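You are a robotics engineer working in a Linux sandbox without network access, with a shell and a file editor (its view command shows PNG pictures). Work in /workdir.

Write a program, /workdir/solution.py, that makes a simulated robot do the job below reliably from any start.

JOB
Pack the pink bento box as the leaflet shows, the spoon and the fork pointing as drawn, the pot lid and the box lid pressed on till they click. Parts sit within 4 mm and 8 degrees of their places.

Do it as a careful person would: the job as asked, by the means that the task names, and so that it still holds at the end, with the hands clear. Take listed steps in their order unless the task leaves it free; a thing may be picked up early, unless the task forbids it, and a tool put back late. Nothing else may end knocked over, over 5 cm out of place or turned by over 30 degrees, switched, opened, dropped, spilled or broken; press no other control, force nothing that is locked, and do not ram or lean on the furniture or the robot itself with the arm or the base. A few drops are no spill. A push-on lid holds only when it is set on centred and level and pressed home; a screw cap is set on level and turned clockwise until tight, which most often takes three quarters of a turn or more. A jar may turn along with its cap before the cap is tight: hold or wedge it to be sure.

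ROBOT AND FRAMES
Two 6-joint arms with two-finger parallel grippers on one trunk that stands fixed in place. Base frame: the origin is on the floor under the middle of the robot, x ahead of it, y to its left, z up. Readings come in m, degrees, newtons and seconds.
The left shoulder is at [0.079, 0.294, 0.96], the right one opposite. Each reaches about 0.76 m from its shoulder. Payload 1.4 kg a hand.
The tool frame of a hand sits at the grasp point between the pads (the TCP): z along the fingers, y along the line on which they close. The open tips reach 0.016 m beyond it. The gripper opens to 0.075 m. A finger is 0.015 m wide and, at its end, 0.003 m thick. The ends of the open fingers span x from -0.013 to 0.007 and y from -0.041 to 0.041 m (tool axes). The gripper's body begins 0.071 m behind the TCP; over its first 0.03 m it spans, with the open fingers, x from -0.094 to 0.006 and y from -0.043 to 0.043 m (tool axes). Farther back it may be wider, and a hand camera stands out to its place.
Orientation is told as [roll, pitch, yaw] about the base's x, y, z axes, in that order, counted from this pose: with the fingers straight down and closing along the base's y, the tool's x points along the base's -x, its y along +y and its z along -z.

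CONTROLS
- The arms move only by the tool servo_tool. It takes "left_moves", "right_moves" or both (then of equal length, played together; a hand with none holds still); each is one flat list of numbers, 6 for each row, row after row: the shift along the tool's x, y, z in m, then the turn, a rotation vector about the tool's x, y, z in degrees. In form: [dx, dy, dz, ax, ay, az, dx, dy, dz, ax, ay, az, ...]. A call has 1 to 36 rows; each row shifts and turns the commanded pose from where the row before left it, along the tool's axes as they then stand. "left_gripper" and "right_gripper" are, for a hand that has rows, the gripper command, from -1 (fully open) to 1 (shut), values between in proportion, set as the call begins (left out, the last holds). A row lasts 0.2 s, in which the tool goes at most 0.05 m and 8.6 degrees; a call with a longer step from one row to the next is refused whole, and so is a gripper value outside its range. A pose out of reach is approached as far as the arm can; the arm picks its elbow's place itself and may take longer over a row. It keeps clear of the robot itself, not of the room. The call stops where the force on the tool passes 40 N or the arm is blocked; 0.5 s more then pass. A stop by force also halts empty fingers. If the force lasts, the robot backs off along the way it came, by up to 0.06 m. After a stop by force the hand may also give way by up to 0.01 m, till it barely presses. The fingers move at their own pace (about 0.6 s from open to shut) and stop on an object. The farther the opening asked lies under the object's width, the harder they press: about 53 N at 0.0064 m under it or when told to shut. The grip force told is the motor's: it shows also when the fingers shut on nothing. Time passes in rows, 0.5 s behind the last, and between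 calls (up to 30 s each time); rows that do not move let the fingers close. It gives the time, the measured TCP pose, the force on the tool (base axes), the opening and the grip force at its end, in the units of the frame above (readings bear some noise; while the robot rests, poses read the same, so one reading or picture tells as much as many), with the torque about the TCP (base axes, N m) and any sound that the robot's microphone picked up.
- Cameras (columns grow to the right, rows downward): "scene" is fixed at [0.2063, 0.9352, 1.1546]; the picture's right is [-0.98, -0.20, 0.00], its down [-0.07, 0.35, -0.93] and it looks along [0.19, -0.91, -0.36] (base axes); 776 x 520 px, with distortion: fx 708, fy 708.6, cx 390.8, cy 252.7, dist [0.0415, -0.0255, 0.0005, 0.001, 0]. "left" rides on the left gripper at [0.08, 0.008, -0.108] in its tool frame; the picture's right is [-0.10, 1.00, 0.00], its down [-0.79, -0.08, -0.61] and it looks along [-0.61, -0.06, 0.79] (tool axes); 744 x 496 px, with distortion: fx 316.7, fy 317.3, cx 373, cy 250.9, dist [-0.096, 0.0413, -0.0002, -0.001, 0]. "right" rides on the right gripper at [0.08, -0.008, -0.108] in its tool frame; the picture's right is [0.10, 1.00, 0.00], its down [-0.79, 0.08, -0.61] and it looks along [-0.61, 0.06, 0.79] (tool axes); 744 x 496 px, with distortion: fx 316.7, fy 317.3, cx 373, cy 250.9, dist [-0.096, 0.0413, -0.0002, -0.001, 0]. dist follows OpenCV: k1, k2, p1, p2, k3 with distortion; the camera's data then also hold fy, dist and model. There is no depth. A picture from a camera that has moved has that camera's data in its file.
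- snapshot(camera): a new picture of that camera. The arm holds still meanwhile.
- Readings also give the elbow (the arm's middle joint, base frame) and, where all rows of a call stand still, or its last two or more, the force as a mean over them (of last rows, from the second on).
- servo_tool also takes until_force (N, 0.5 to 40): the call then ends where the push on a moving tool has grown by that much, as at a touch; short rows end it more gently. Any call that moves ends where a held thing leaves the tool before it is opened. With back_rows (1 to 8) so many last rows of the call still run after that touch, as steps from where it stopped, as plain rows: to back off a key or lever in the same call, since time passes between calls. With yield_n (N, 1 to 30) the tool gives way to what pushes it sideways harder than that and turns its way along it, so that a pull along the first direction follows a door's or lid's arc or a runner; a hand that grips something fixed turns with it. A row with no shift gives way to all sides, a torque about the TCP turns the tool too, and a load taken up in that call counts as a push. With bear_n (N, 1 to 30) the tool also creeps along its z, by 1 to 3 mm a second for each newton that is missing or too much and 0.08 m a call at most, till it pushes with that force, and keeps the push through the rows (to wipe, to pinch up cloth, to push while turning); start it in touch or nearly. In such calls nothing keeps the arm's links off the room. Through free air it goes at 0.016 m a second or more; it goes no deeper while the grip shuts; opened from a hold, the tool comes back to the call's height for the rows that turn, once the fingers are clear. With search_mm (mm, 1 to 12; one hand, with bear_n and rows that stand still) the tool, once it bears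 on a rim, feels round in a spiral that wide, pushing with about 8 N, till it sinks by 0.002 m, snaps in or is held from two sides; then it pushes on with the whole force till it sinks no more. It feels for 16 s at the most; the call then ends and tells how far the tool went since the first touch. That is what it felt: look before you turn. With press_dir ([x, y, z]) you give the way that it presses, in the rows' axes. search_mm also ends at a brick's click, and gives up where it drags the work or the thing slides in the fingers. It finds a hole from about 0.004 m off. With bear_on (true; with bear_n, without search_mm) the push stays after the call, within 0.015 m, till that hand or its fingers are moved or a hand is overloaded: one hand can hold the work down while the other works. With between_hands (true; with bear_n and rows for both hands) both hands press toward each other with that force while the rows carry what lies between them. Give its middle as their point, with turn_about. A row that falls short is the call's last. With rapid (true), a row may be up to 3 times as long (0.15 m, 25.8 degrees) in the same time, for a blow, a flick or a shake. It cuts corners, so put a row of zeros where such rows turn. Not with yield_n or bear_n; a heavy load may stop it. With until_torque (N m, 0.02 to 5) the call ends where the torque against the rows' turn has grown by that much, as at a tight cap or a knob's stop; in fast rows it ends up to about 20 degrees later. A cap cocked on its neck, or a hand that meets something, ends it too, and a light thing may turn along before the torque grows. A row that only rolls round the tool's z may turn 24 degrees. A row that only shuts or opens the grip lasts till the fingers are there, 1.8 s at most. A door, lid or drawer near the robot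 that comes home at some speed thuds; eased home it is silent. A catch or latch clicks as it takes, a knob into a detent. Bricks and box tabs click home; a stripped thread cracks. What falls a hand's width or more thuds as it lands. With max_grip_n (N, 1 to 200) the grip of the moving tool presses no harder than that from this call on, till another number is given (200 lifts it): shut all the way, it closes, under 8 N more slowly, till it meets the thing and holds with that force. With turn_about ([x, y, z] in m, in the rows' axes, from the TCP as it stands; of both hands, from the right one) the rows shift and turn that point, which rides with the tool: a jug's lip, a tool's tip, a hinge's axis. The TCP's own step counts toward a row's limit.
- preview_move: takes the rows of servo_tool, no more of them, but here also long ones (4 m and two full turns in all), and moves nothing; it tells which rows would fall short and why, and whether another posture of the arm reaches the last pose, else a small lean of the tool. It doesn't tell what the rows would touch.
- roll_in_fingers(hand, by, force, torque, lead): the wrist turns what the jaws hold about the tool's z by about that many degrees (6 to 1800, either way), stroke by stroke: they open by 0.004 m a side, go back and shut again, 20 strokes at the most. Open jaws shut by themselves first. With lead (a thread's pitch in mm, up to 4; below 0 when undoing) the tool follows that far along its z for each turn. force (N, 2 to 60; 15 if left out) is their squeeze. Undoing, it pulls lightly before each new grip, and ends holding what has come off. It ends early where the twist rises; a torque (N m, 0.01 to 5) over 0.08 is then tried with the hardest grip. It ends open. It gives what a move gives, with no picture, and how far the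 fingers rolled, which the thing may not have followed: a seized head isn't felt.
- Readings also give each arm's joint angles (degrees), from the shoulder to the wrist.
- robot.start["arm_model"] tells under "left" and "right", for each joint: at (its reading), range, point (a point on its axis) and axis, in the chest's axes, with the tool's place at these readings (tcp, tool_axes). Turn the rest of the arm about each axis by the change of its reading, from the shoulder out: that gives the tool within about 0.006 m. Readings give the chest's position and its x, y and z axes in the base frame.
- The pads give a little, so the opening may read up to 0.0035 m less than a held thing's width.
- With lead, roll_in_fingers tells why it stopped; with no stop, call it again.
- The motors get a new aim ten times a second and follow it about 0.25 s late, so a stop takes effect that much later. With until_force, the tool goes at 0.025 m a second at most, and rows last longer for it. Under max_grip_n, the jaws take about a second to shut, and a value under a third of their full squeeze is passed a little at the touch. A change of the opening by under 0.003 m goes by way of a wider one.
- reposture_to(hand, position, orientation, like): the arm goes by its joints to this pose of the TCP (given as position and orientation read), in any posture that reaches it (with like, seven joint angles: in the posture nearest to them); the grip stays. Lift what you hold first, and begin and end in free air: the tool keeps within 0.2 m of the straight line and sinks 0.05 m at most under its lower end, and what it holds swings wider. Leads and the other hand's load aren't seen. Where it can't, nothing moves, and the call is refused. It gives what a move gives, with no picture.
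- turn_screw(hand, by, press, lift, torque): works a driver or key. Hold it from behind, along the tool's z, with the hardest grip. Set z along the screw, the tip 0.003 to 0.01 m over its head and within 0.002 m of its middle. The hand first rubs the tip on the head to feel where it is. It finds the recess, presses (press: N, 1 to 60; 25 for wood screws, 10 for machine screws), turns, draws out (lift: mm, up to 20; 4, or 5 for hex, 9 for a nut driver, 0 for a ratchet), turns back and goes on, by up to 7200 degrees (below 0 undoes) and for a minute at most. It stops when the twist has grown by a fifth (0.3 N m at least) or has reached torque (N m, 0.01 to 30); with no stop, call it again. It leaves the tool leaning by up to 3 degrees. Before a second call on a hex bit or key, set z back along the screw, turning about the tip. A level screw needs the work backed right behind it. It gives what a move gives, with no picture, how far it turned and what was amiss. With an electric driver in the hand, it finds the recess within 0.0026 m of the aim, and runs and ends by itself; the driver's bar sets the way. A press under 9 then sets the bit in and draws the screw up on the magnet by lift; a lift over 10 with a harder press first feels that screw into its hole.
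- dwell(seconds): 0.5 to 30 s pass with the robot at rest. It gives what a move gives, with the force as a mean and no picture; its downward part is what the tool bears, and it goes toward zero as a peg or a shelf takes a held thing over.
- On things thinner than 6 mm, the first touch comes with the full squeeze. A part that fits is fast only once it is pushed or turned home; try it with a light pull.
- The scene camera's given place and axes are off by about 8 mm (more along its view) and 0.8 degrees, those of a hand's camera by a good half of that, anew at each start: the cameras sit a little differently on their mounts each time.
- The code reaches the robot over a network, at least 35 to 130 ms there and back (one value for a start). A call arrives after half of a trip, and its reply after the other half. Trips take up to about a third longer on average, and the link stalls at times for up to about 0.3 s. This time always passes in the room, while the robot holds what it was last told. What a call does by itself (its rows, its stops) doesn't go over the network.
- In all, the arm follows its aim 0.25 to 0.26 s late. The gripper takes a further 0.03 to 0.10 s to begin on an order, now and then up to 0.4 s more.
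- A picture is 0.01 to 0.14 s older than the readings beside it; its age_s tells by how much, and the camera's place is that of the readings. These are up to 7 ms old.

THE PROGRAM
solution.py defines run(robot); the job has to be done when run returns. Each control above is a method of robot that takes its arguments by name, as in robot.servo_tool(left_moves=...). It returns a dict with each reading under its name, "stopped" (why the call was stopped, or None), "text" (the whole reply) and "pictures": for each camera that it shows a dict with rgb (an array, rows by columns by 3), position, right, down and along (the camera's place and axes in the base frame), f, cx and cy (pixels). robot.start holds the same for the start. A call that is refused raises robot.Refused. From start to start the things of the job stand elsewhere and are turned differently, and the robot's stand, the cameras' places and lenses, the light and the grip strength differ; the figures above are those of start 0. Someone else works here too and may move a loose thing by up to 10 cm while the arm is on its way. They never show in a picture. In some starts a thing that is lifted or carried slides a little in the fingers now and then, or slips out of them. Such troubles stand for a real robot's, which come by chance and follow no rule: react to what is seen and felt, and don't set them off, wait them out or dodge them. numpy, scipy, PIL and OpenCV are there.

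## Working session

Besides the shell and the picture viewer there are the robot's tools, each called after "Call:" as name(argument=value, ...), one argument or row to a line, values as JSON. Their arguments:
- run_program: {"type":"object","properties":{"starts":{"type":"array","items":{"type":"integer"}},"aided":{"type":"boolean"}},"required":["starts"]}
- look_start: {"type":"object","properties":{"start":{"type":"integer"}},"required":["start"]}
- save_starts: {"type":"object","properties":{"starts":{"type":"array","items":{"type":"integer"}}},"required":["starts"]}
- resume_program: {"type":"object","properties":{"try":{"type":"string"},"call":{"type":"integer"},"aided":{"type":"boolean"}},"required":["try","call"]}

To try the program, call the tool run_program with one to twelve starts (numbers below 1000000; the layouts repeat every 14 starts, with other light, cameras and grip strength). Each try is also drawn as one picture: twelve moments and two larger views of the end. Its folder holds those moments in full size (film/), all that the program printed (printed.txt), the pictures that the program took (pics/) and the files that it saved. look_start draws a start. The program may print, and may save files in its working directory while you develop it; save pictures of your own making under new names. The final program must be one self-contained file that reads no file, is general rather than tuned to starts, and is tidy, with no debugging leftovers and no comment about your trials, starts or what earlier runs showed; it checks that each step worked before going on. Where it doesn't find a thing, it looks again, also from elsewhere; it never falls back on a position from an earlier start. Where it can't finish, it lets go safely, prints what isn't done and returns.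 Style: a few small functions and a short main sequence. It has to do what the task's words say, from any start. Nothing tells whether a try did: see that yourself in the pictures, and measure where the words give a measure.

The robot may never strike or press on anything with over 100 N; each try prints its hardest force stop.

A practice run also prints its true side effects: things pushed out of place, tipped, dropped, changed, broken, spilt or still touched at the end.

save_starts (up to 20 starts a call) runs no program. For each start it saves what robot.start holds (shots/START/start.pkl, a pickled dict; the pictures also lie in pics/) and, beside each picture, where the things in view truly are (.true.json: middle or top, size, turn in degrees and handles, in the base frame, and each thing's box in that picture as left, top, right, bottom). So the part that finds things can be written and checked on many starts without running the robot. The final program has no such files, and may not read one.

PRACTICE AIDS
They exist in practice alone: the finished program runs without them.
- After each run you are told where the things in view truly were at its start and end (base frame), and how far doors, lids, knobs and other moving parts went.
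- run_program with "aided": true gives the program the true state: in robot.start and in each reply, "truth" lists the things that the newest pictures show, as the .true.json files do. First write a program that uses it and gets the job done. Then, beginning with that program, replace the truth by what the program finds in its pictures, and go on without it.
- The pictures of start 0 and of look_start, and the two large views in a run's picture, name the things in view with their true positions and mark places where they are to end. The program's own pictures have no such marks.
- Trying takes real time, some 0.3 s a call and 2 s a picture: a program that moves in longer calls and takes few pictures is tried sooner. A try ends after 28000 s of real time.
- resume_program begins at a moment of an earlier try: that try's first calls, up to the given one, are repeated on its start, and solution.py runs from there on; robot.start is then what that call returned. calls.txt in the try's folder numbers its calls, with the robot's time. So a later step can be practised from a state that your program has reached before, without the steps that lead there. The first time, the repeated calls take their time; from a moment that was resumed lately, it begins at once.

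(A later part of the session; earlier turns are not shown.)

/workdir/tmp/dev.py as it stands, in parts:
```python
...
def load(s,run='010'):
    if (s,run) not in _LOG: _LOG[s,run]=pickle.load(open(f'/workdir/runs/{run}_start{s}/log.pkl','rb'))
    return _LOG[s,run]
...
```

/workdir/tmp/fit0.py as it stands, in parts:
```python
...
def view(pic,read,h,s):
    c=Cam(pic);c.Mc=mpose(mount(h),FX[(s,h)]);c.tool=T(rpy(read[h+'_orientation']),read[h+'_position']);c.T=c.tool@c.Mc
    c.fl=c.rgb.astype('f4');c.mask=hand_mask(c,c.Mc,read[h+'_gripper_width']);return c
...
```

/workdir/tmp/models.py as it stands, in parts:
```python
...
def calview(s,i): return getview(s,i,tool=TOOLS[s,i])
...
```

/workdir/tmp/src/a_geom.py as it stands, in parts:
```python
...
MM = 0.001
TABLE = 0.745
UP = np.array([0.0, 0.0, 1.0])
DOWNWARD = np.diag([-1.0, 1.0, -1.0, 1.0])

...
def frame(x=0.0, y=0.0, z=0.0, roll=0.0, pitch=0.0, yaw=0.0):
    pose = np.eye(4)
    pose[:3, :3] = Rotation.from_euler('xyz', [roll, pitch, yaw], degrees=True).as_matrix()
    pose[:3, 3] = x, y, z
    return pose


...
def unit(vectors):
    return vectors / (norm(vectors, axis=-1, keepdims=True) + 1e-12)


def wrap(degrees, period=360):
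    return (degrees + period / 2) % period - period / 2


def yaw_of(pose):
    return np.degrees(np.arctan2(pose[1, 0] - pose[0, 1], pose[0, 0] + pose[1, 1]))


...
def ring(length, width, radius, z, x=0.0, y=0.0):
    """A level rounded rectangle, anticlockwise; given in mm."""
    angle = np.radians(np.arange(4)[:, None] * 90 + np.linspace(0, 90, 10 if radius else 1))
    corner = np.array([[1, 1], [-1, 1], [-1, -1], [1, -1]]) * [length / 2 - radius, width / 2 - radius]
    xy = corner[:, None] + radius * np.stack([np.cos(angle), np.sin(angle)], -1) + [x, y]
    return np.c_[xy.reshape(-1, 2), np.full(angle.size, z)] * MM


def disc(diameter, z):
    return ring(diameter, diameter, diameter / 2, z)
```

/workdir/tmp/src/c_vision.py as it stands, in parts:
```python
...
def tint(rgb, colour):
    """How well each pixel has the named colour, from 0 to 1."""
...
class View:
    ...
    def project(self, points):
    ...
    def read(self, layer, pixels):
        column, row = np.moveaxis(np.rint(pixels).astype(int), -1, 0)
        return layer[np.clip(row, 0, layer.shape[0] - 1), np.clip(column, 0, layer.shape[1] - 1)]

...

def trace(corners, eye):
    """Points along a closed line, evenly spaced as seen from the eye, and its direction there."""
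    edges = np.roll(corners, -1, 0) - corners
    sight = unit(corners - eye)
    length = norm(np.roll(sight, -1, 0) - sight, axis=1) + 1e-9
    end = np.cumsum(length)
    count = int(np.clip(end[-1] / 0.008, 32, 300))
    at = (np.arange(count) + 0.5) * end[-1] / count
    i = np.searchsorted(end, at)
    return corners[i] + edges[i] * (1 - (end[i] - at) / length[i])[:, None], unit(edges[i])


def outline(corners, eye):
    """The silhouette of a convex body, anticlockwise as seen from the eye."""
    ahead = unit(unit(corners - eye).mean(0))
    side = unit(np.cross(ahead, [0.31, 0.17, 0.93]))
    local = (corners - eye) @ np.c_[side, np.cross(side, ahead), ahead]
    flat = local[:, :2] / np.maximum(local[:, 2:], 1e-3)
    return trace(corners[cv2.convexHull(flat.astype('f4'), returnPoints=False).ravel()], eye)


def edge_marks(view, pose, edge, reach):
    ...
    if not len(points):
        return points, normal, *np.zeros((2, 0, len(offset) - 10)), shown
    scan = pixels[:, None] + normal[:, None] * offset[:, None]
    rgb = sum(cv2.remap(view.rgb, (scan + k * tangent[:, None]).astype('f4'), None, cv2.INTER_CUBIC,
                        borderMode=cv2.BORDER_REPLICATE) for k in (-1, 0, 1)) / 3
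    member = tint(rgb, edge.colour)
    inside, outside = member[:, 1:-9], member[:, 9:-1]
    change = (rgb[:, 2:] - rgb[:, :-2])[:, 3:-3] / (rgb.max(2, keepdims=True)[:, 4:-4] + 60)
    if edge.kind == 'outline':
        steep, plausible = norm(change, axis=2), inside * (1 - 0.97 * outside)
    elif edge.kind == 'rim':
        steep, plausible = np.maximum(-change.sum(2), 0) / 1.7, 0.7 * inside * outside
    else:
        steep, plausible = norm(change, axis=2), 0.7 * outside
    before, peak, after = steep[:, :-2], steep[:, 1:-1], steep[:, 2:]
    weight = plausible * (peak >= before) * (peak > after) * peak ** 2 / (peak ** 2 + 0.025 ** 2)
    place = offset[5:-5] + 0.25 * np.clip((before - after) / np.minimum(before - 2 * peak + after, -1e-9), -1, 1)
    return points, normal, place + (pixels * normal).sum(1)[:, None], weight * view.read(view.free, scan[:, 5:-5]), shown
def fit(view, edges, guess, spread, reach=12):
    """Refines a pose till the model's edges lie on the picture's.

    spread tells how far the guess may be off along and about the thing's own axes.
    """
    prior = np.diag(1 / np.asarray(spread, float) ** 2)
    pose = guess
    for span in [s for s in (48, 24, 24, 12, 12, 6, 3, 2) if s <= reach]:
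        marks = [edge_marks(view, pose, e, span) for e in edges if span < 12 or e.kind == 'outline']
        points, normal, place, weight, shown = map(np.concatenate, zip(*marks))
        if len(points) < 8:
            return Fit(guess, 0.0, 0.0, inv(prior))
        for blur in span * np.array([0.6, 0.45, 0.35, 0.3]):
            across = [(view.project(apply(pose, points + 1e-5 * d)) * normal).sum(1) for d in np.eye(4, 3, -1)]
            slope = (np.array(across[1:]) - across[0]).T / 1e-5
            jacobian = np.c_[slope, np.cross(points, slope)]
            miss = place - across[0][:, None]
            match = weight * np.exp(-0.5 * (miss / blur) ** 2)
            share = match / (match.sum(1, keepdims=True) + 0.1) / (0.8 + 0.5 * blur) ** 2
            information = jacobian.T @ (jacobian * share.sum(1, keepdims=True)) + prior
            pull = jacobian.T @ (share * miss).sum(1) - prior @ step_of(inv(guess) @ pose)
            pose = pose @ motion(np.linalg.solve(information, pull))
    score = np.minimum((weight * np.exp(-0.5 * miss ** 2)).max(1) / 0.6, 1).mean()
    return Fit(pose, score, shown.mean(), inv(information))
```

```bash
cd /workdir/tmp; cat > src/b_shapes.py <<'E'


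# ---------------------------------------------------------------- the things

ANY = (-999, 999)
COLOURS = {  # ranges of hue (degrees), saturation and value
    'pink': ((-40, 15), (0.3, 9), (0.15, 9)),
    'teal': ((60, 196), (0.15, 9), (0.12, 9)),
    'blue': ((170, 250), (0.18, 9), (0.08, 9)),
    'green': ((52, 190), (0.3, 9), (0.07, 9)),
    'yellow': ((37.5, 64), (0.5, 9), (0.15, 9)),
    'orange': ((17, 35), (0.68, 9), (0.2, 9)),
    'red': ((-30, 20), (0.62, 9), (0.12, 9)),
    'wood': ((16, 42), (0.2, 0.65), (0.3, 9)),
    'cream': (ANY, (-9, 0.4), (0.2, 9)),
    'white': (ANY, (-9, 0.3), (0.22, 9)),
    'dark': (ANY, ANY, (-9, 0.32)),
    'black': (ANY, ANY, (-9, 0.2)),
}
WOOD = np.array([1.0, 0.797, 0.58])

# An edge is the 'outline' of a convex body, a given 'border' of a coloured patch,
# or the 'rim' or 'inner' edge of the top of a wall.
Edge = namedtuple('Edge', 'kind colour corners')
# size and corner radius in mm; period: the turn in degrees after which it looks the same
Kind = namedtuple('Kind', 'size corner period colours edges')


def body(colour, *rings):
    return Edge('outline', colour, np.vstack(rings))


def prism(colour, length, width, radius, low, high, x=0.0, bevel=0.0):
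    return body(colour, *[ring(length - 2 * cut, width - 2 * cut, radius - cut, z, x) for cut, z in
                          ((bevel, low), (0, low + bevel), (0, high - bevel), (bevel, high))])


def handle(colour):
    return prism(colour, 86, 14, 7, 0, 11.6, x=18.3, bevel=1.5)


KINDS = {
    'box': Kind((176, 116, 58), 18, 180, ['pink'], [
        body('pink', ring(173, 113, 16.5, 0), ring(176, 116, 18, 1.5), ring(176, 116, 18, 58)),
        Edge('rim', 'pink', ring(176, 116, 18, 58)), Edge('inner', 'pink', ring(170, 110, 15, 58))]),
    'long divider': Kind((109, 11, 36), 0, 180, ['white'], [prism('white', 109, 3, 0, 0, 36)]),
    'short divider': Kind((82, 3, 36), 0, 180, ['teal'], [prism('teal', 82, 3, 0, 0, 36)]),
    'roll': Kind((34, 34, 28), 17, 0, ['black', 'white'], [
        prism('black', 33.8, 33.8, 16.9, 0, 28, bevel=0.5), Edge('border', 'white', disc(32, 28))]),
    'pot': Kind((32, 32, 21), 16, 0, ['white', 'black'], [
        prism('white', 32, 32, 16, 0, 21, bevel=0.6), Edge('inner', 'white', disc(26, 21))]),
    'cup': Kind((44, 44, 22), 22, 0, ['yellow'], [
        body('yellow', disc(35.5, 0), disc(43.5, 22)), Edge('inner', 'yellow', disc(39.5, 22))]),
    'pot lid': Kind((34, 34, 16), 17, 0, ['green'], [
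        body('green', disc(24, 0), disc(34, 6), disc(34, 13.5), disc(30, 15.5))]),
    'tomato': Kind((27, 27, 24), 13.5, 0, ['red'], [
        body('red', *[disc(27 * np.cos(a), 12 + 12.5 * np.sin(a)) for a in np.radians(np.arange(-75, 76, 15))])]),
    'deck': Kind((168, 108, 17), 14, 180, ['cream'], [prism('cream', 168, 108, 14, 0, 2.5)]),
    'fork': Kind((122, 22, 12), 7, 360, ['orange'], [handle('orange'), prism('orange', 37, 22, 0, 4.5, 8, x=-42.5)]),
    'spoon': Kind((123, 26, 12), 7, 360, ['blue'], [
        handle('blue'), body('blue', disc(25.5, 7.5) * [1.45, 1, 1] - [43 * MM, 0, 0])]),
    'lid': Kind((185, 125, 27), 22, 180, ['teal'], [
        body('teal', ring(184, 124, 22, 0), ring(184, 124, 22, 8.5), ring(176, 116, 18, 12.5)),
        body('white', ring(52, 16, 8, 12.5), ring(52, 16, 8, 25.3), ring(49, 13, 6.5, 26.8))]),
    'blue tray': Kind((260, 300, 14), 17, 180, ['blue'], [prism('blue', 260, 300, 17, 0, 13, bevel=1.5)]),
    'yellow tray': Kind((260, 300, 12), 17, 180, ['yellow'], [prism('yellow', 260, 300, 17, 0, 11.5, bevel=1.5)]),
    'leaflet': Kind((420, 193, 265), 0, 360, ['white'], [
        body('white', ring(420, 1, 0, 1, y=-96), ring(420, 1, 0, 265, y=39))]),
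}
E
python3 - <<'E'
p='src/c_vision.py';s=open(p).read()
s=s.replace("""    if edge.kind == 'outline':
        steep""","""    if edge.kind in ('outline', 'border'):
        steep""").replace("if span < 12 or e.kind == 'outline']","if span < 12 or e.kind in ('outline', 'border')]")
s+='''

def candidates(view, kind, centre, radius):
    """Upright poses near the centre where the thing's colour ends along its outline, the best first."""
    layer = np.max([tint(view.rgb, colour) for colour in kind.colours], 0) * view.free
    bodies = [edge.corners for edge in kind.edges if edge.colour == kind.colours[0] and edge.kind == 'outline']
    step = np.clip(kind.size[1] / 14, 3, 12) * MM
    axis = np.arange(-radius, radius, step)
    grid = np.stack(np.meshgrid(axis, axis, [0]), -1).reshape(-1, 3) + centre
    grid = grid[(grid[:, 0] > WORK_AREA[0]) & (grid[:, 0] < WORK_AREA[1]) & (abs(grid[:, 1]) < WORK_AREA[2])]
    nearby = cv2.dilate(layer, np.ones((3, 3) if step < 0.005 else (61, 61)))
    middle = view.project(grid + UP * bodies[0][:, 2].mean())
    grid = grid[(view.read(nearby, middle) > 0.5) & (abs(middle - view.centre) < view.centre + 30).all(1)]
    tiles = np.floor(grid[:, :2] / 0.07) @ [1, 100]
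    found = []
    for tile, yaw in product(np.unique(tiles), np.arange(0, kind.period or 1, 7.5)):
        spots = grid[tiles == tile]
        pose = frame(*spots.mean(0), yaw=yaw)
        eye = (inv(pose) @ view.pose)[:3, 3]
        points, along = map(np.concatenate, zip(*(outline(corners, eye, 32) for corners in bodies)))
        outward = unit(np.cross(along, eye - points)) * step
        inner, outer = (view.project(spots[:, None] + (points + k * outward) @ pose[:3, :3].T) for k in (-0.6, 1.2))
        shown = view.read(view.free, inner) * view.read(view.free, outer)
        contrast = (shown * view.read(layer, inner) * (1 - view.read(layer, outer))).sum(1)
        found.append(np.c_[contrast / np.maximum(shown.sum(1), 0.6 * len(points)), spots, np.full(len(spots), yaw)])
    found = np.vstack(found or [np.zeros((0, 5))])
    found = found[found[:, 0] > 0.3]
    while len(found):
        best = found[found[:, 0].argmax()]
        yield frame(*best[1:4], yaw=best[4])
        found = found[(norm(found[:, 1:3] - best[1:3], axis=1) > 0.02) | (abs(wrap(found[:, 4] - best[4])) > 90)]
'''
s=s.replace("def trace(corners, eye):","def trace(corners, eye, most=300):").replace("32, 300))","32, most))").replace("def outline(corners, eye):","def outline(corners, eye, most=300):").replace(".ravel()], eye)",".ravel()], eye, most)")
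open(p,'w').write(s)
p='src/a_geom.py';s=open(p).read()
s=s.replace("TABLE = 0.745\n","TABLE = 0.745\nWORK_AREA = (0.17, 0.95, 0.7)  # nearest and farthest x, widest y\n")
open(p,'w').write(s)
E
cat >> dev.py <<'E'
NAME={'pink bento box':'box','long white divider':'long divider','short teal divider':'short divider','rice roll':'roll','white sauce pot':'pot','yellow fluted cup':'cup','green pot lid':'pot lid','cherry tomato':'tomato','cream cutlery deck':'deck','orange baby fork':'fork','blue baby spoon':'spoon','teal bento lid':'lid','blue tray':'blue tray','yellow tray':'yellow tray','bento box leaflet':'leaflet'}
E
cat > t.py <<'E'
from models import *
from itertools import islice
S=list(map(int,sys.argv[1:]));out=[]
for s in S:
    TT={}
    for l in load(s)[:10]:
        for t in l['truth']: TT[NAME[t['name']],tuple(np.round(t['centre'],2))]=t
    for i,l in enumerate(load(s)):
        if l['tag']!='survey':continue
        v=calview(s,i)
        for nm,k in KINDS.items():
            t0=time.time()
            for rank,g in enumerate(islice(candidates(v,k,np.array([.5,0,TABLE+.002]),.7),8 if nm=='roll' else 4)):
                f=fit(v,k.edges,g,[.01,.01,.003,.01,.01,.1],6 if k.size[0]<100 else 12)
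                d=[(norm(f.pose[:2,3]-t['centre'][:2])*1e3,abs(wrap(yaw_of(f.pose)-t['yaw'],k.period)) if k.period else 0) for (n,_),t in TT.items() if n==nm] or [(-1,0)]
                out.append((s,i,nm,rank,f.score,f.seen,*min(d),norm(f.pose[:3,3]-v.pose[:3,3]),time.time()-t0,f.pose))
            if nm=='leaflet' and out[-1][2]==nm:
                pass
pickle.dump(out,open(f'det{S[0]}.pkl','wb'))
E
time (python3 t.py 14 15 16 & python3 t.py 17 18 19; wait); cat > t2.py <<'E'
from models import *
O=pickle.load(open('det14.pkl','rb'))+pickle.load(open('det17.pkl','rb'))
for nm in KINDS:
    o=[x for x in O if x[2]==nm and x[5]>.5];good=[x for x in o if 0<=x[6]<15 and x[7]<10];bad=[x for x in o if not(x[6]<15 and x[7]<10)]
    print(nm,len(good),'good',np.percentile([x[4] for x in good] or [0],[5,25,50,75]),'err',np.percentile([x[6] for x in good] or [0],[50,95]),'best/start',np.array([max([x[4] for x in good if x[0]==s] or [0]) for s in range(14,20)]),'bad',[(x[0],x[1],round(float(x[4]),2),int(x[6])) for x in sorted(bad,key=lambda x:-x[4])[:4]],'t',round(np.mean([x[9] for x in o]),2))
E
python3 t2.py
```

```text
Still running in the background as job /tmp/bash_jobs.1000/787f3829bcb5 (pid 2727).
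```

```bash
J=/tmp/bash_jobs.1000/787f3829bcb5; cat $J/stdout | tail -50; cat $J/stderr | tail; cat $J/rc; ps aux | grep python | head; cd /workdir/tmp; ls; wc src/*
```

```text
agent     2766  0.0  0.0   4320  2688 ?        S    18:54   0:00 grep python
a.txt
b.txt
base.py
base2.py
cal.py
cal2.py
cal3.py
cal_a.pkl
cal_b.pkl
dev.py
exp.py
finger.pkl
finger.py
fit0.py
i1.pkl
i2.pkl
kin.py
leaf.pkl
leaf.py
leaf2.py
lst.py
m0.png
m1.png
m2.png
models.py
mont.py
obs.pkl
obs.py
src
t.py
t2.py
tools.pkl
vis.py
   80   327  2454 src/a_geom.py
   26   187  1368 src/b2_arm.py
   69   521  3684 src/b_shapes.py
  160  1158  8659 src/c_vision.py
  335  2193 16165 totalcat: /tmp/bash_jobs.1000/787f3829bcb5/rc: No such file or directory
```

```bash
cd /workdir/tmp; cat src/a_geom.py src/b_shapes.py src/b2_arm.py
```

```text
"""Packs the bento box as the leaflet shows.

Poses are 4x4 matrices and lengths are metres. A thing's frame lies in the middle of its
underside. Things are found by fitting their outlines to pictures of the hand cameras.
"""
from collections import namedtuple
from itertools import product

import cv2
import numpy as np
from numpy.linalg import inv, norm
from scipy.spatial.transform import Rotation

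MM = 0.001
TABLE = 0.745
WORK_AREA = (0.17, 0.95, 0.7)  # nearest and farthest x, widest y
UP = np.array([0.0, 0.0, 1.0])
DOWNWARD = np.diag([-1.0, 1.0, -1.0, 1.0])


# ---------------------------------------------------------------- geometry

def frame(x=0.0, y=0.0, z=0.0, roll=0.0, pitch=0.0, yaw=0.0):
    pose = np.eye(4)
    pose[:3, :3] = Rotation.from_euler('xyz', [roll, pitch, yaw], degrees=True).as_matrix()
    pose[:3, 3] = x, y, z
    return pose


def motion(step):
    """The pose for a shift and a rotation vector."""
    pose = np.eye(4)
    pose[:3, :3] = cv2.Rodrigues(np.array(step[3:], float))[0]
    pose[:3, 3] = step[:3]
    return pose


def step_of(pose):
    return np.r_[pose[:3, 3], Rotation.from_matrix(pose[:3, :3]).as_rotvec()]


def apply(pose, points):
    return np.asarray(points) @ pose[:3, :3].T + pose[:3, 3]


def unit(vectors):
    return vectors / (norm(vectors, axis=-1, keepdims=True) + 1e-12)


def wrap(degrees, period=360):
    return (degrees + period / 2) % period - period / 2


def yaw_of(pose):
    return np.degrees(np.arctan2(pose[1, 0] - pose[0, 1], pose[0, 0] + pose[1, 1]))


def slant(pose):
    return np.degrees(np.arccos(np.clip(pose[2, 2], -1, 1)))


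def levelled(pose):
    return frame(*pose[:3, 3], yaw=yaw_of(pose))


def pointing(x, y, z, yaw, tilt=0.0, lean=0.0):
    """A tool pose: the fingers point down, tilted ahead and leaning to the left."""
    return frame(x, y, z, yaw=yaw) @ frame(roll=lean) @ frame(pitch=-tilt) @ DOWNWARD


def ring(length, width, radius, z, x=0.0, y=0.0):
    """A level rounded rectangle, anticlockwise; given in mm."""
    angle = np.radians(np.arange(4)[:, None] * 90 + np.linspace(0, 90, 10 if radius else 1))
    corner = np.array([[1, 1], [-1, 1], [-1, -1], [1, -1]]) * [length / 2 - radius, width / 2 - radius]
    xy = corner[:, None] + radius * np.stack([np.cos(angle), np.sin(angle)], -1) + [x, y]
    return np.c_[xy.reshape(-1, 2), np.full(angle.size, z)] * MM


def disc(diameter, z):
    return ring(diameter, diameter, diameter / 2, z)


# ---------------------------------------------------------------- the things

ANY = (-999, 999)
COLOURS = {  # ranges of hue (degrees), saturation and value
    'pink': ((-40, 15), (0.3, 9), (0.15, 9)),
    'teal': ((60, 196), (0.15, 9), (0.12, 9)),
    'blue': ((170, 250), (0.18, 9), (0.08, 9)),
    'green': ((52, 190), (0.3, 9), (0.07, 9)),
    'yellow': ((37.5, 64), (0.5, 9), (0.15, 9)),
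    'orange': ((17, 35), (0.68, 9), (0.2, 9)),
    'red': ((-30, 20), (0.62, 9), (0.12, 9)),
    'wood': ((16, 42), (0.2, 0.65), (0.3, 9)),
    'cream': (ANY, (-9, 0.4), (0.2, 9)),
    'white': (ANY, (-9, 0.3), (0.22, 9)),
    'dark': (ANY, ANY, (-9, 0.32)),
    'black': (ANY, ANY, (-9, 0.2)),
}
WOOD = np.array([1.0, 0.797, 0.58])

# An edge is the 'outline' of a convex body, a given 'border' of a coloured patch,
# or the 'rim' or 'inner' edge of the top of a wall.
Edge = namedtuple('Edge', 'kind colour corners')
# size and corner radius in mm; period: the turn in degrees after which it looks the same
Kind = namedtuple('Kind', 'size corner period colours edges')


def body(colour, *rings):
    return Edge('outline', colour, np.vstack(rings))


def prism(colour, length, width, radius, low, high, x=0.0, bevel=0.0):
    return body(colour, *[ring(length - 2 * cut, width - 2 * cut, radius - cut, z, x) for cut, z in
                          ((bevel, low), (0, low + bevel), (0, high - bevel), (bevel, high))])


def handle(colour):
    return prism(colour, 86, 14, 7, 0, 11.6, x=18.3, bevel=1.5)


KINDS = {
    'box': Kind((176, 116, 58), 18, 180, ['pink'], [
        body('pink', ring(173, 113, 16.5, 0), ring(176, 116, 18, 1.5), ring(176, 116, 18, 58)),
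        Edge('rim', 'pink', ring(176, 116, 18, 58)), Edge('inner', 'pink', ring(170, 110, 15, 58))]),
    'long divider': Kind((109, 11, 36), 0, 180, ['white'], [prism('white', 109, 3, 0, 0, 36)]),
    'short divider': Kind((82, 3, 36), 0, 180, ['teal'], [prism('teal', 82, 3, 0, 0, 36)]),
    'roll': Kind((34, 34, 28), 17, 0, ['black', 'white'], [
        prism('black', 33.8, 33.8, 16.9, 0, 28, bevel=0.5), Edge('border', 'white', disc(32, 28))]),
    'pot': Kind((32, 32, 21), 16, 0, ['white', 'black'], [
        prism('white', 32, 32, 16, 0, 21, bevel=0.6), Edge('inner', 'white', disc(26, 21))]),
    'cup': Kind((44, 44, 22), 22, 0, ['yellow'], [
        body('yellow', disc(35.5, 0), disc(43.5, 22)), Edge('inner', 'yellow', disc(39.5, 22))]),
    'pot lid': Kind((34, 34, 16), 17, 0, ['green'], [
        body('green', disc(24, 0), disc(34, 6), disc(34, 13.5), disc(30, 15.5))]),
    'tomato': Kind((27, 27, 24), 13.5, 0, ['red'], [
        body('red', *[disc(27 * np.cos(a), 12 + 12.5 * np.sin(a)) for a in np.radians(np.arange(-75, 76, 15))])]),
    'deck': Kind((168, 108, 17), 14, 180, ['cream'], [prism('cream', 168, 108, 14, 0, 2.5)]),
    'fork': Kind((122, 22, 12), 7, 360, ['orange'], [handle('orange'), prism('orange', 37, 22, 0, 4.5, 8, x=-42.5)]),
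    'spoon': Kind((123, 26, 12), 7, 360, ['blue'], [
        handle('blue'), body('blue', disc(25.5, 7.5) * [1.45, 1, 1] - [43 * MM, 0, 0])]),
    'lid': Kind((185, 125, 27), 22, 180, ['teal'], [
        body('teal', ring(184, 124, 22, 0), ring(184, 124, 22, 8.5), ring(176, 116, 18, 12.5)),
        body('white', ring(52, 16, 8, 12.5), ring(52, 16, 8, 25.3), ring(49, 13, 6.5, 26.8))]),
    'blue tray': Kind((260, 300, 14), 17, 180, ['blue'], [prism('blue', 260, 300, 17, 0, 13, bevel=1.5)]),
    'yellow tray': Kind((260, 300, 12), 17, 180, ['yellow'], [prism('yellow', 260, 300, 17, 0, 11.5, bevel=1.5)]),
    'leaflet': Kind((420, 193, 265), 0, 360, ['white'], [
        body('white', ring(420, 1, 0, 1, y=-96), ring(420, 1, 0, 265, y=39))]),
}


# ---------------------------------------------------------------- the arms' build

SHOULDER_AHEAD, UPPER_ARM, FOREARM, WRIST_LINK = 0.02, 0.264, 0.2523, 0.0742
WRIST_IN_TOOL = np.array([-0.044, 0.0, -0.1665])
Posture = namedtuple('Posture', 'slack points axes')


def posture(base, tool):
    """The joints' points and axes for a tool pose, and the degrees left to the nearest limit."""
    wrist = apply(tool, WRIST_IN_TOOL)
    out = unit((wrist - base) * [1, 1, 0])
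    side = np.array([-out[1], out[0], 0])
    swing = tool[:3, 2] @ side
    link = unit(tool[:3, 2] - swing * side)
    shoulder, knuckle = base + SHOULDER_AHEAD * out, wrist - WRIST_LINK * link
    span = knuckle - shoulder
    cosine = (span @ span - UPPER_ARM ** 2 - FOREARM ** 2) / (2 * UPPER_ARM * FOREARM)
    bend = np.arccos(np.clip(cosine, -1, 1))
    rise = np.arctan2(span[2], span @ out) + np.arctan2(FOREARM * np.sin(bend), UPPER_ARM + FOREARM * np.cos(bend))
    elbow = shoulder + UPPER_ARM * (np.cos(rise) * out + np.sin(rise) * UP)
    hinge = np.cross(link, side)
    angles = np.degrees([rise, bend, rise - bend - np.arctan2(link[2], link @ out), np.arcsin(swing),
                         np.arctan2(hinge @ tool[:3, 1], -hinge @ tool[:3, 0])])
    return angles, np.array([base, shoulder, elbow, knuckle, wrist, wrist]), np.array([UP, side, side, side, hinge, tool[:3, 2]])
```

```bash
cd /workdir/tmp; cat src/c_vision.py dev.py t.py t2.py
```

```text
# ---------------------------------------------------------------- vision

Fit = namedtuple('Fit', 'pose score seen covariance')


def tint(rgb, colour):
    """How well each pixel has the named colour, from 0 to 1."""
    hsv = cv2.cvtColor(np.clip(rgb / 255, 0, 1).astype('f4'), cv2.COLOR_RGB2HSV)
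    values = (hsv[..., 0] + 60) % 360 - 60, hsv[..., 1], hsv[..., 2]
    result = 1
    for value, (low, high), soft in zip(values, COLOURS[colour], (4, 0.08, 0.06)):
        result = result * np.clip(np.minimum(value - low, high - value) / soft + 0.5, 0, 1)
    return result


class View:
    """A picture of a hand camera, with the camera's pose and the pixels that are hidden."""

    def __init__(self, picture, pose):
        self.rgb = picture['rgb'].astype('f4')
        self.focal = np.array([picture['f'], picture['fy']])
        self.centre = np.array([picture['cx'], picture['cy']])
        self.dist = np.array(picture['dist'], float)
        self.pose = pose
        self.free = np.zeros(self.rgb.shape[:2], 'u1')
        self.free[4:-4, 4:-4] = 1

    def project(self, points):
        local = apply(inv(self.pose), points)
        xy = local[..., :2] / np.maximum(local[..., 2:], 1e-3)
        x, y = xy[..., 0], xy[..., 1]
        k1, k2, p1, p2, _ = self.dist
        r2 = np.minimum(x * x + y * y, 4)
        shear = 2 * np.clip(x * y, -2, 2)
        bent = xy * (1 + k1 * r2 + k2 * r2 * r2)[..., None] + np.stack(
            [p1 * shear + p2 * (r2 + 2 * np.minimum(x * x, 4)), p2 * shear + p1 * (r2 + 2 * np.minimum(y * y, 4))], -1)
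        return np.clip(bent * self.focal + self.centre, -5000, 5000)

    def read(self, layer, pixels):
        column, row = np.moveaxis(np.rint(pixels).astype(int), -1, 0)
        return layer[np.clip(row, 0, layer.shape[0] - 1), np.clip(column, 0, layer.shape[1] - 1)]

    def hide(self, corners):
        """Leaves out what lies behind this convex body."""
        hull = cv2.convexHull(self.project(outline(corners, self.pose[:3, 3])[0]).astype('i4'))
        cv2.fillConvexPoly(self.free, hull, 0)
        cv2.polylines(self.free, [hull], True, 0, 7)


def trace(corners, eye, most=300):
    """Points along a closed line, evenly spaced as seen from the eye, and its direction there."""
    edges = np.roll(corners, -1, 0) - corners
    sight = unit(corners - eye)
    length = norm(np.roll(sight, -1, 0) - sight, axis=1) + 1e-9
    end = np.cumsum(length)
    count = int(np.clip(end[-1] / 0.008, 32, most))
    at = (np.arange(count) + 0.5) * end[-1] / count
    i = np.searchsorted(end, at)
    return corners[i] + edges[i] * (1 - (end[i] - at) / length[i])[:, None], unit(edges[i])


def outline(corners, eye, most=300):
    """The silhouette of a convex body, anticlockwise as seen from the eye."""
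    ahead = unit(unit(corners - eye).mean(0))
    side = unit(np.cross(ahead, [0.31, 0.17, 0.93]))
    local = (corners - eye) @ np.c_[side, np.cross(side, ahead), ahead]
    flat = local[:, :2] / np.maximum(local[:, 2:], 1e-3)
    return trace(corners[cv2.convexHull(flat.astype('f4'), returnPoints=False).ravel()], eye, most)


def edge_marks(view, pose, edge, reach):
    """Scans across one edge of a model. Gives its points, their normals, and the marks on each scan."""
    eye = (inv(pose) @ view.pose)[:3, 3]
    points, along = (outline if edge.kind == 'outline' else trace)(edge.corners, eye)
    if edge.kind == 'rim':
        facing = (np.cross(along, UP) * unit(eye - points)).sum(1) > 0.12
        points, along = points[facing], along[facing]
    pixels = view.project(apply(pose, points))
    tangent = unit(view.project(apply(pose, points + 1e-4 * along)) - pixels)
    shown = view.read(view.free, pixels) > 0
    points, pixels, tangent = points[shown], pixels[shown], tangent[shown]
    normal = tangent[:, ::-1] * [-1, 1]
    offset = np.arange(-reach - 2.5, reach + 2.6, 0.5)
    if not len(points):
        return points, normal, *np.zeros((2, 0, len(offset) - 10)), shown
    scan = pixels[:, None] + normal[:, None] * offset[:, None]
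    rgb = sum(cv2.remap(view.rgb, (scan + k * tangent[:, None]).astype('f4'), None, cv2.INTER_CUBIC,
                        borderMode=cv2.BORDER_REPLICATE) for k in (-1, 0, 1)) / 3
    member = tint(rgb, edge.colour)
    inside, outside = member[:, 1:-9], member[:, 9:-1]
    change = (rgb[:, 2:] - rgb[:, :-2])[:, 3:-3] / (rgb.max(2, keepdims=True)[:, 4:-4] + 60)
    if edge.kind in ('outline', 'border'):
        steep, plausible = norm(change, axis=2), inside * (1 - 0.97 * outside)
    elif edge.kind == 'rim':
        steep, plausible = np.maximum(-change.sum(2), 0) / 1.7, 0.7 * inside * outside
    else:
        steep, plausible = norm(change, axis=2), 0.7 * outside
    before, peak, after = steep[:, :-2], steep[:, 1:-1], steep[:, 2:]
    weight = plausible * (peak >= before) * (peak > after) * peak ** 2 / (peak ** 2 + 0.025 ** 2)
    place = offset[5:-5] + 0.25 * np.clip((before - after) / np.minimum(before - 2 * peak + after, -1e-9), -1, 1)
    return points, normal, place + (pixels * normal).sum(1)[:, None], weight * view.read(view.free, scan[:, 5:-5]), shown


def fit(view, edges, guess, spread, reach=12):
    """Refines a pose till the model's edges lie on the picture's.

    spread tells how far the guess may be off along and about the thing's own axes.
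    """
    prior = np.diag(1 / np.asarray(spread, float) ** 2)
    pose = guess
    for span in [s for s in (48, 24, 24, 12, 12, 6, 3, 2) if s <= reach]:
        marks = [edge_marks(view, pose, e, span) for e in edges if span < 12 or e.kind in ('outline', 'border')]
        points, normal, place, weight, shown = map(np.concatenate, zip(*marks))
        if len(points) < 8:
            return Fit(guess, 0.0, 0.0, inv(prior))
        for blur in span * np.array([0.6, 0.45, 0.35, 0.3]):
            across = [(view.project(apply(pose, points + 1e-5 * d)) * normal).sum(1) for d in np.eye(4, 3, -1)]
            slope = (np.array(across[1:]) - across[0]).T / 1e-5
            jacobian = np.c_[slope, np.cross(points, slope)]
            miss = place - across[0][:, None]
            match = weight * np.exp(-0.5 * (miss / blur) ** 2)
            share = match / (match.sum(1, keepdims=True) + 0.1) / (0.8 + 0.5 * blur) ** 2
            information = jacobian.T @ (jacobian * share.sum(1, keepdims=True)) + prior
            pull = jacobian.T @ (share * miss).sum(1) - prior @ step_of(inv(guess) @ pose)
            pose = pose @ motion(np.linalg.solve(information, pull))
    score = np.minimum((weight * np.exp(-0.5 * miss ** 2)).max(1) / 0.6, 1).mean()
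    return Fit(pose, score, shown.mean(), inv(information))


def candidates(view, kind, centre, radius):
    """Upright poses near the centre where the thing's colour ends along its outline, the best first."""
    layer = np.max([tint(view.rgb, colour) for colour in kind.colours], 0) * view.free
    bodies = [edge.corners for edge in kind.edges if edge.colour == kind.colours[0] and edge.kind == 'outline']
    step = np.clip(kind.size[1] / 14, 3, 12) * MM
    axis = np.arange(-radius, radius, step)
    grid = np.stack(np.meshgrid(axis, axis, [0]), -1).reshape(-1, 3) + centre
    grid = grid[(grid[:, 0] > WORK_AREA[0]) & (grid[:, 0] < WORK_AREA[1]) & (abs(grid[:, 1]) < WORK_AREA[2])]
    nearby = cv2.dilate(layer, np.ones((3, 3) if step < 0.005 else (61, 61)))
    middle = view.project(grid + UP * bodies[0][:, 2].mean())
    grid = grid[(view.read(nearby, middle) > 0.5) & (abs(middle - view.centre) < view.centre + 30).all(1)]
    tiles = np.floor(grid[:, :2] / 0.07) @ [1, 100]
    found = []
    for tile, yaw in product(np.unique(tiles), np.arange(0, kind.period or 1, 7.5)):
        spots = grid[tiles == tile]
        pose = frame(*spots.mean(0), yaw=yaw)
        eye = (inv(pose) @ view.pose)[:3, 3]
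        points, along = map(np.concatenate, zip(*(outline(corners, eye, 32) for corners in bodies)))
        outward = unit(np.cross(along, eye - points)) * step
        inner, outer = (view.project(spots[:, None] + (points + k * outward) @ pose[:3, :3].T) for k in (-0.6, 1.2))
        shown = view.read(view.free, inner) * view.read(view.free, outer)
        contrast = (shown * view.read(layer, inner) * (1 - view.read(layer, outer))).sum(1)
        found.append(np.c_[contrast / np.maximum(shown.sum(1), 0.6 * len(points)), spots, np.full(len(spots), yaw)])
    found = np.vstack(found or [np.zeros((0, 5))])
    found = found[found[:, 0] > 0.3]
    while len(found):
        best = found[found[:, 0].argmax()]
        yield frame(*best[1:4], yaw=best[4])
        found = found[(norm(found[:, 1:3] - best[1:3], axis=1) > 0.02) | (abs(wrap(found[:, 4] - best[4])) > 90)]
import sys,pickle,glob,time
sys.path.insert(0,'/workdir/tmp')
for f in sorted(glob.glob('/workdir/tmp/src/[a-c]*_*.py')): exec(compile(open(f).read(),f,'exec'))
np.set_printoptions(suppress=True,linewidth=180,precision=2)
from finger import mount as _mount,pose as _mpose
FV,FX=pickle.load(open('/workdir/tmp/finger.pkl','rb'))
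def tool_of(read,h): return frame(*read[h+'_position'],*read[h+'_orientation'])@DOWNWARD
FING=[np.array([FV[1],FV[2],FV[3],FV[4],FV[5],[.007,0,-.011]]),np.array([FV[1],FV[5],[.007,0,-.011],[.007,.024,-.05],[.008,.024,-.07],[-.09,0,-.05],[-.09,.02,-.05],[.008,0,-.07]])]
def mkview(l,s,tool=None):
    h=l['cam'];tool=tool_of(l['read'],h) if tool is None else tool
    v=View(l['pic'],tool@_mpose(_mount(h),FX[(s,h)]));w=l['read'][h+'_gripper_width'];v.tool=tool
    for sd in(1,-1):
        for F in FING: v.hide(apply(tool,(F+[0,w/2,0])*[1,sd,1]))
    v.hide(apply(tool,np.array(list(product((-.09,.009),(-.045,.045),(-.058,-.1))))))
    return v
def overlay(v,pose,edges,scale=2,im=None,col=(0,255,0)):
    if im is None: im=cv2.resize(np.clip(v.rgb,0,255).astype('u1'),None,fx=scale,fy=scale,interpolation=cv2.INTER_CUBIC)
    for e in edges:
        P=edge_marks(v,pose,e,2)[0]
        for u in (v.project(apply(pose,P))+.5)*scale-.5: cv2.circle(im,(int(u[0]*8),int(u[1]*8)),6,col,-1,cv2.LINE_AA,3)
    return im
def crop(v,pose,edges,size=300,label=''):
    u=v.project(apply(pose,np.vstack([e.corners for e in edges]))).clip([0,0],[744,496]);c=(u.min(0)+u.max(0))/2;w=max((u.max(0)-u.min(0)).max()*1.15+16,50);sc=size/w
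    im=cv2.warpAffine(np.clip(v.rgb,0,255).astype('u1'),np.array([[sc,0,size/2-c[0]*sc],[0,sc,size/2-c[1]*sc]]),(size,size),flags=cv2.INTER_CUBIC)
    for e in edges:
        P=edge_marks(v,pose,e,2)[0]
        for u in (v.project(apply(pose,P))-c)*sc+size/2: cv2.circle(im,(int(u[0]*8),int(u[1]*8)),6,(0,255,0) if e.colour not in('green','teal') else (255,0,255),-1,cv2.LINE_AA,3)
    im=np.ascontiguousarray(im[::-1,::-1]);cv2.putText(im,label,(3,14),0,.45,(0,0,0),3);cv2.putText(im,label,(3,14),0,.45,(255,255,255),1);return im
def sheet(ims,cols,f='/workdir/tmp/m0.png'):
    ims=list(ims)+[np.zeros_like(ims[0])]*(-len(ims)%cols)
    cv2.imwrite(f,np.vstack([np.hstack(ims[i:i+cols]) for i in range(0,len(ims),cols)])[...,::-1])
def tpose(t): return frame(*t['centre'][:2],t['foot_top_z'][0],yaw=t['yaw'])
def e6(M): return step_of(M)*np.r_[[1e3]*3,[57.3]*3]
def hsv(c): return cv2.cvtColor(np.array(c,'f4').reshape(1,-1,3)/255,cv2.COLOR_RGB2HSV)[0]
WOOD=np.array([1,.797,.58]);_WB={}
def wb(L,s,h):
    if (s,h) not in _WB:
        l=[l for l in L if l['cam']==h and l['tag']!='start'][0];v=mkview(l,s)
        g=np.array([(x,y,TABLE) for x in np.arange(.33,.7,.004) for y in np.arange(-.35,.55,.004)]);u=v.project(g);c=v.read(v.rgb,u[v.read(v.free,u)>0]);H=hsv(c)
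        c=c[(H[:,0]>16)&(H[:,0]<42)&(H[:,1]>.2)&(H[:,1]<.65)&(H[:,2]>.3)];m=np.median(c/c[:,:1],0);k=WOOD/m;_WB[s,h]=(k/k.max()).astype('f4')
    return _WB[s,h]
_LOG={}
def load(s,run='010'):
    if (s,run) not in _LOG: _LOG[s,run]=pickle.load(open(f'/workdir/runs/{run}_start{s}/log.pkl','rb'))
    return _LOG[s,run]
def getview(s,i,run='010',tool=None):
    L=load(s,run);v=mkview(L[i],s,tool);v.rgb*=wb(L,s,L[i]['cam']);return v
NAME={'pink bento box':'box','long white divider':'long divider','short teal divider':'short divider','rice roll':'roll','white sauce pot':'pot','yellow fluted cup':'cup','green pot lid':'pot lid','cherry tomato':'tomato','cream cutlery deck':'deck','orange baby fork':'fork','blue baby spoon':'spoon','teal bento lid':'lid','blue tray':'blue tray','yellow tray':'yellow tray','bento box leaflet':'leaflet'}
from models import *
from itertools import islice
S=list(map(int,sys.argv[1:]));out=[]
for s in S:
    TT={}
    for l in load(s)[:10]:
        for t in l['truth']: TT[NAME[t['name']],tuple(np.round(t['centre'],2))]=t
    for i,l in enumerate(load(s)):
        if l['tag']!='survey':continue
        v=calview(s,i)
        for nm,k in KINDS.items():
            t0=time.time()
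            for rank,g in enumerate(islice(candidates(v,k,np.array([.5,0,TABLE+.002]),.7),8 if nm=='roll' else 4)):
                f=fit(v,k.edges,g,[.01,.01,.003,.01,.01,.1],6 if k.size[0]<100 else 12)
                d=[(norm(f.pose[:2,3]-t['centre'][:2])*1e3,abs(wrap(yaw_of(f.pose)-t['yaw'],k.period)) if k.period else 0) for (n,_),t in TT.items() if n==nm] or [(-1,0)]
                out.append((s,i,nm,rank,f.score,f.seen,*min(d),norm(f.pose[:3,3]-v.pose[:3,3]),time.time()-t0,f.pose))
            if nm=='leaflet' and out[-1][2]==nm:
                pass
pickle.dump(out,open(f'det{S[0]}.pkl','wb'))
from models import *
import models
from scipy.optimize import least_squares
nm='teal bento lid'
def m(L=182.5,W=122.5,r=21,h=9,H=12.5,c=4,hl=52,hw=16,ht=26.5,hc=1.5): return [body('teal',ring(L,W,r,0),ring(L,W,r,h),ring(L-2*c,W-2*c,r-c,H)),body('white',ring(hl,hw,hw/2,H),ring(hl,hw,hw/2,ht-hc),ring(hl-2*hc,hw-2*hc,hw/2-hc,ht)),Edge('rim','teal',ring(L,W,r,h))]
for L,W in((185,125),(183,123),(182,122),(181,121)):
  for h in(7,9,10.5):
    out=[]
    for s in range(14,20):
        for i,l in enumerate(load(s)):
            T={t['name']:t for t in l['truth']}
            if nm in T and 'cream cutlery deck' in T and l['tag']!='start' and norm(TOOLS[s,i][:3,3]-T[nm]['centre'])<.33:
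                v=calview(s,i);SP=[.004,.004,.004,.008,.008,.03];f=fit(v,m(L,W,h=h)[:2],tpose(T[nm]),SP,12)
                if f.seen>.8: out.append(np.r_[e6(inv(tpose(T[nm]))@f.pose),f.score*100])
    print(L,W,h,len(out),np.median(out,0),np.mean(out,0)[-1])
```

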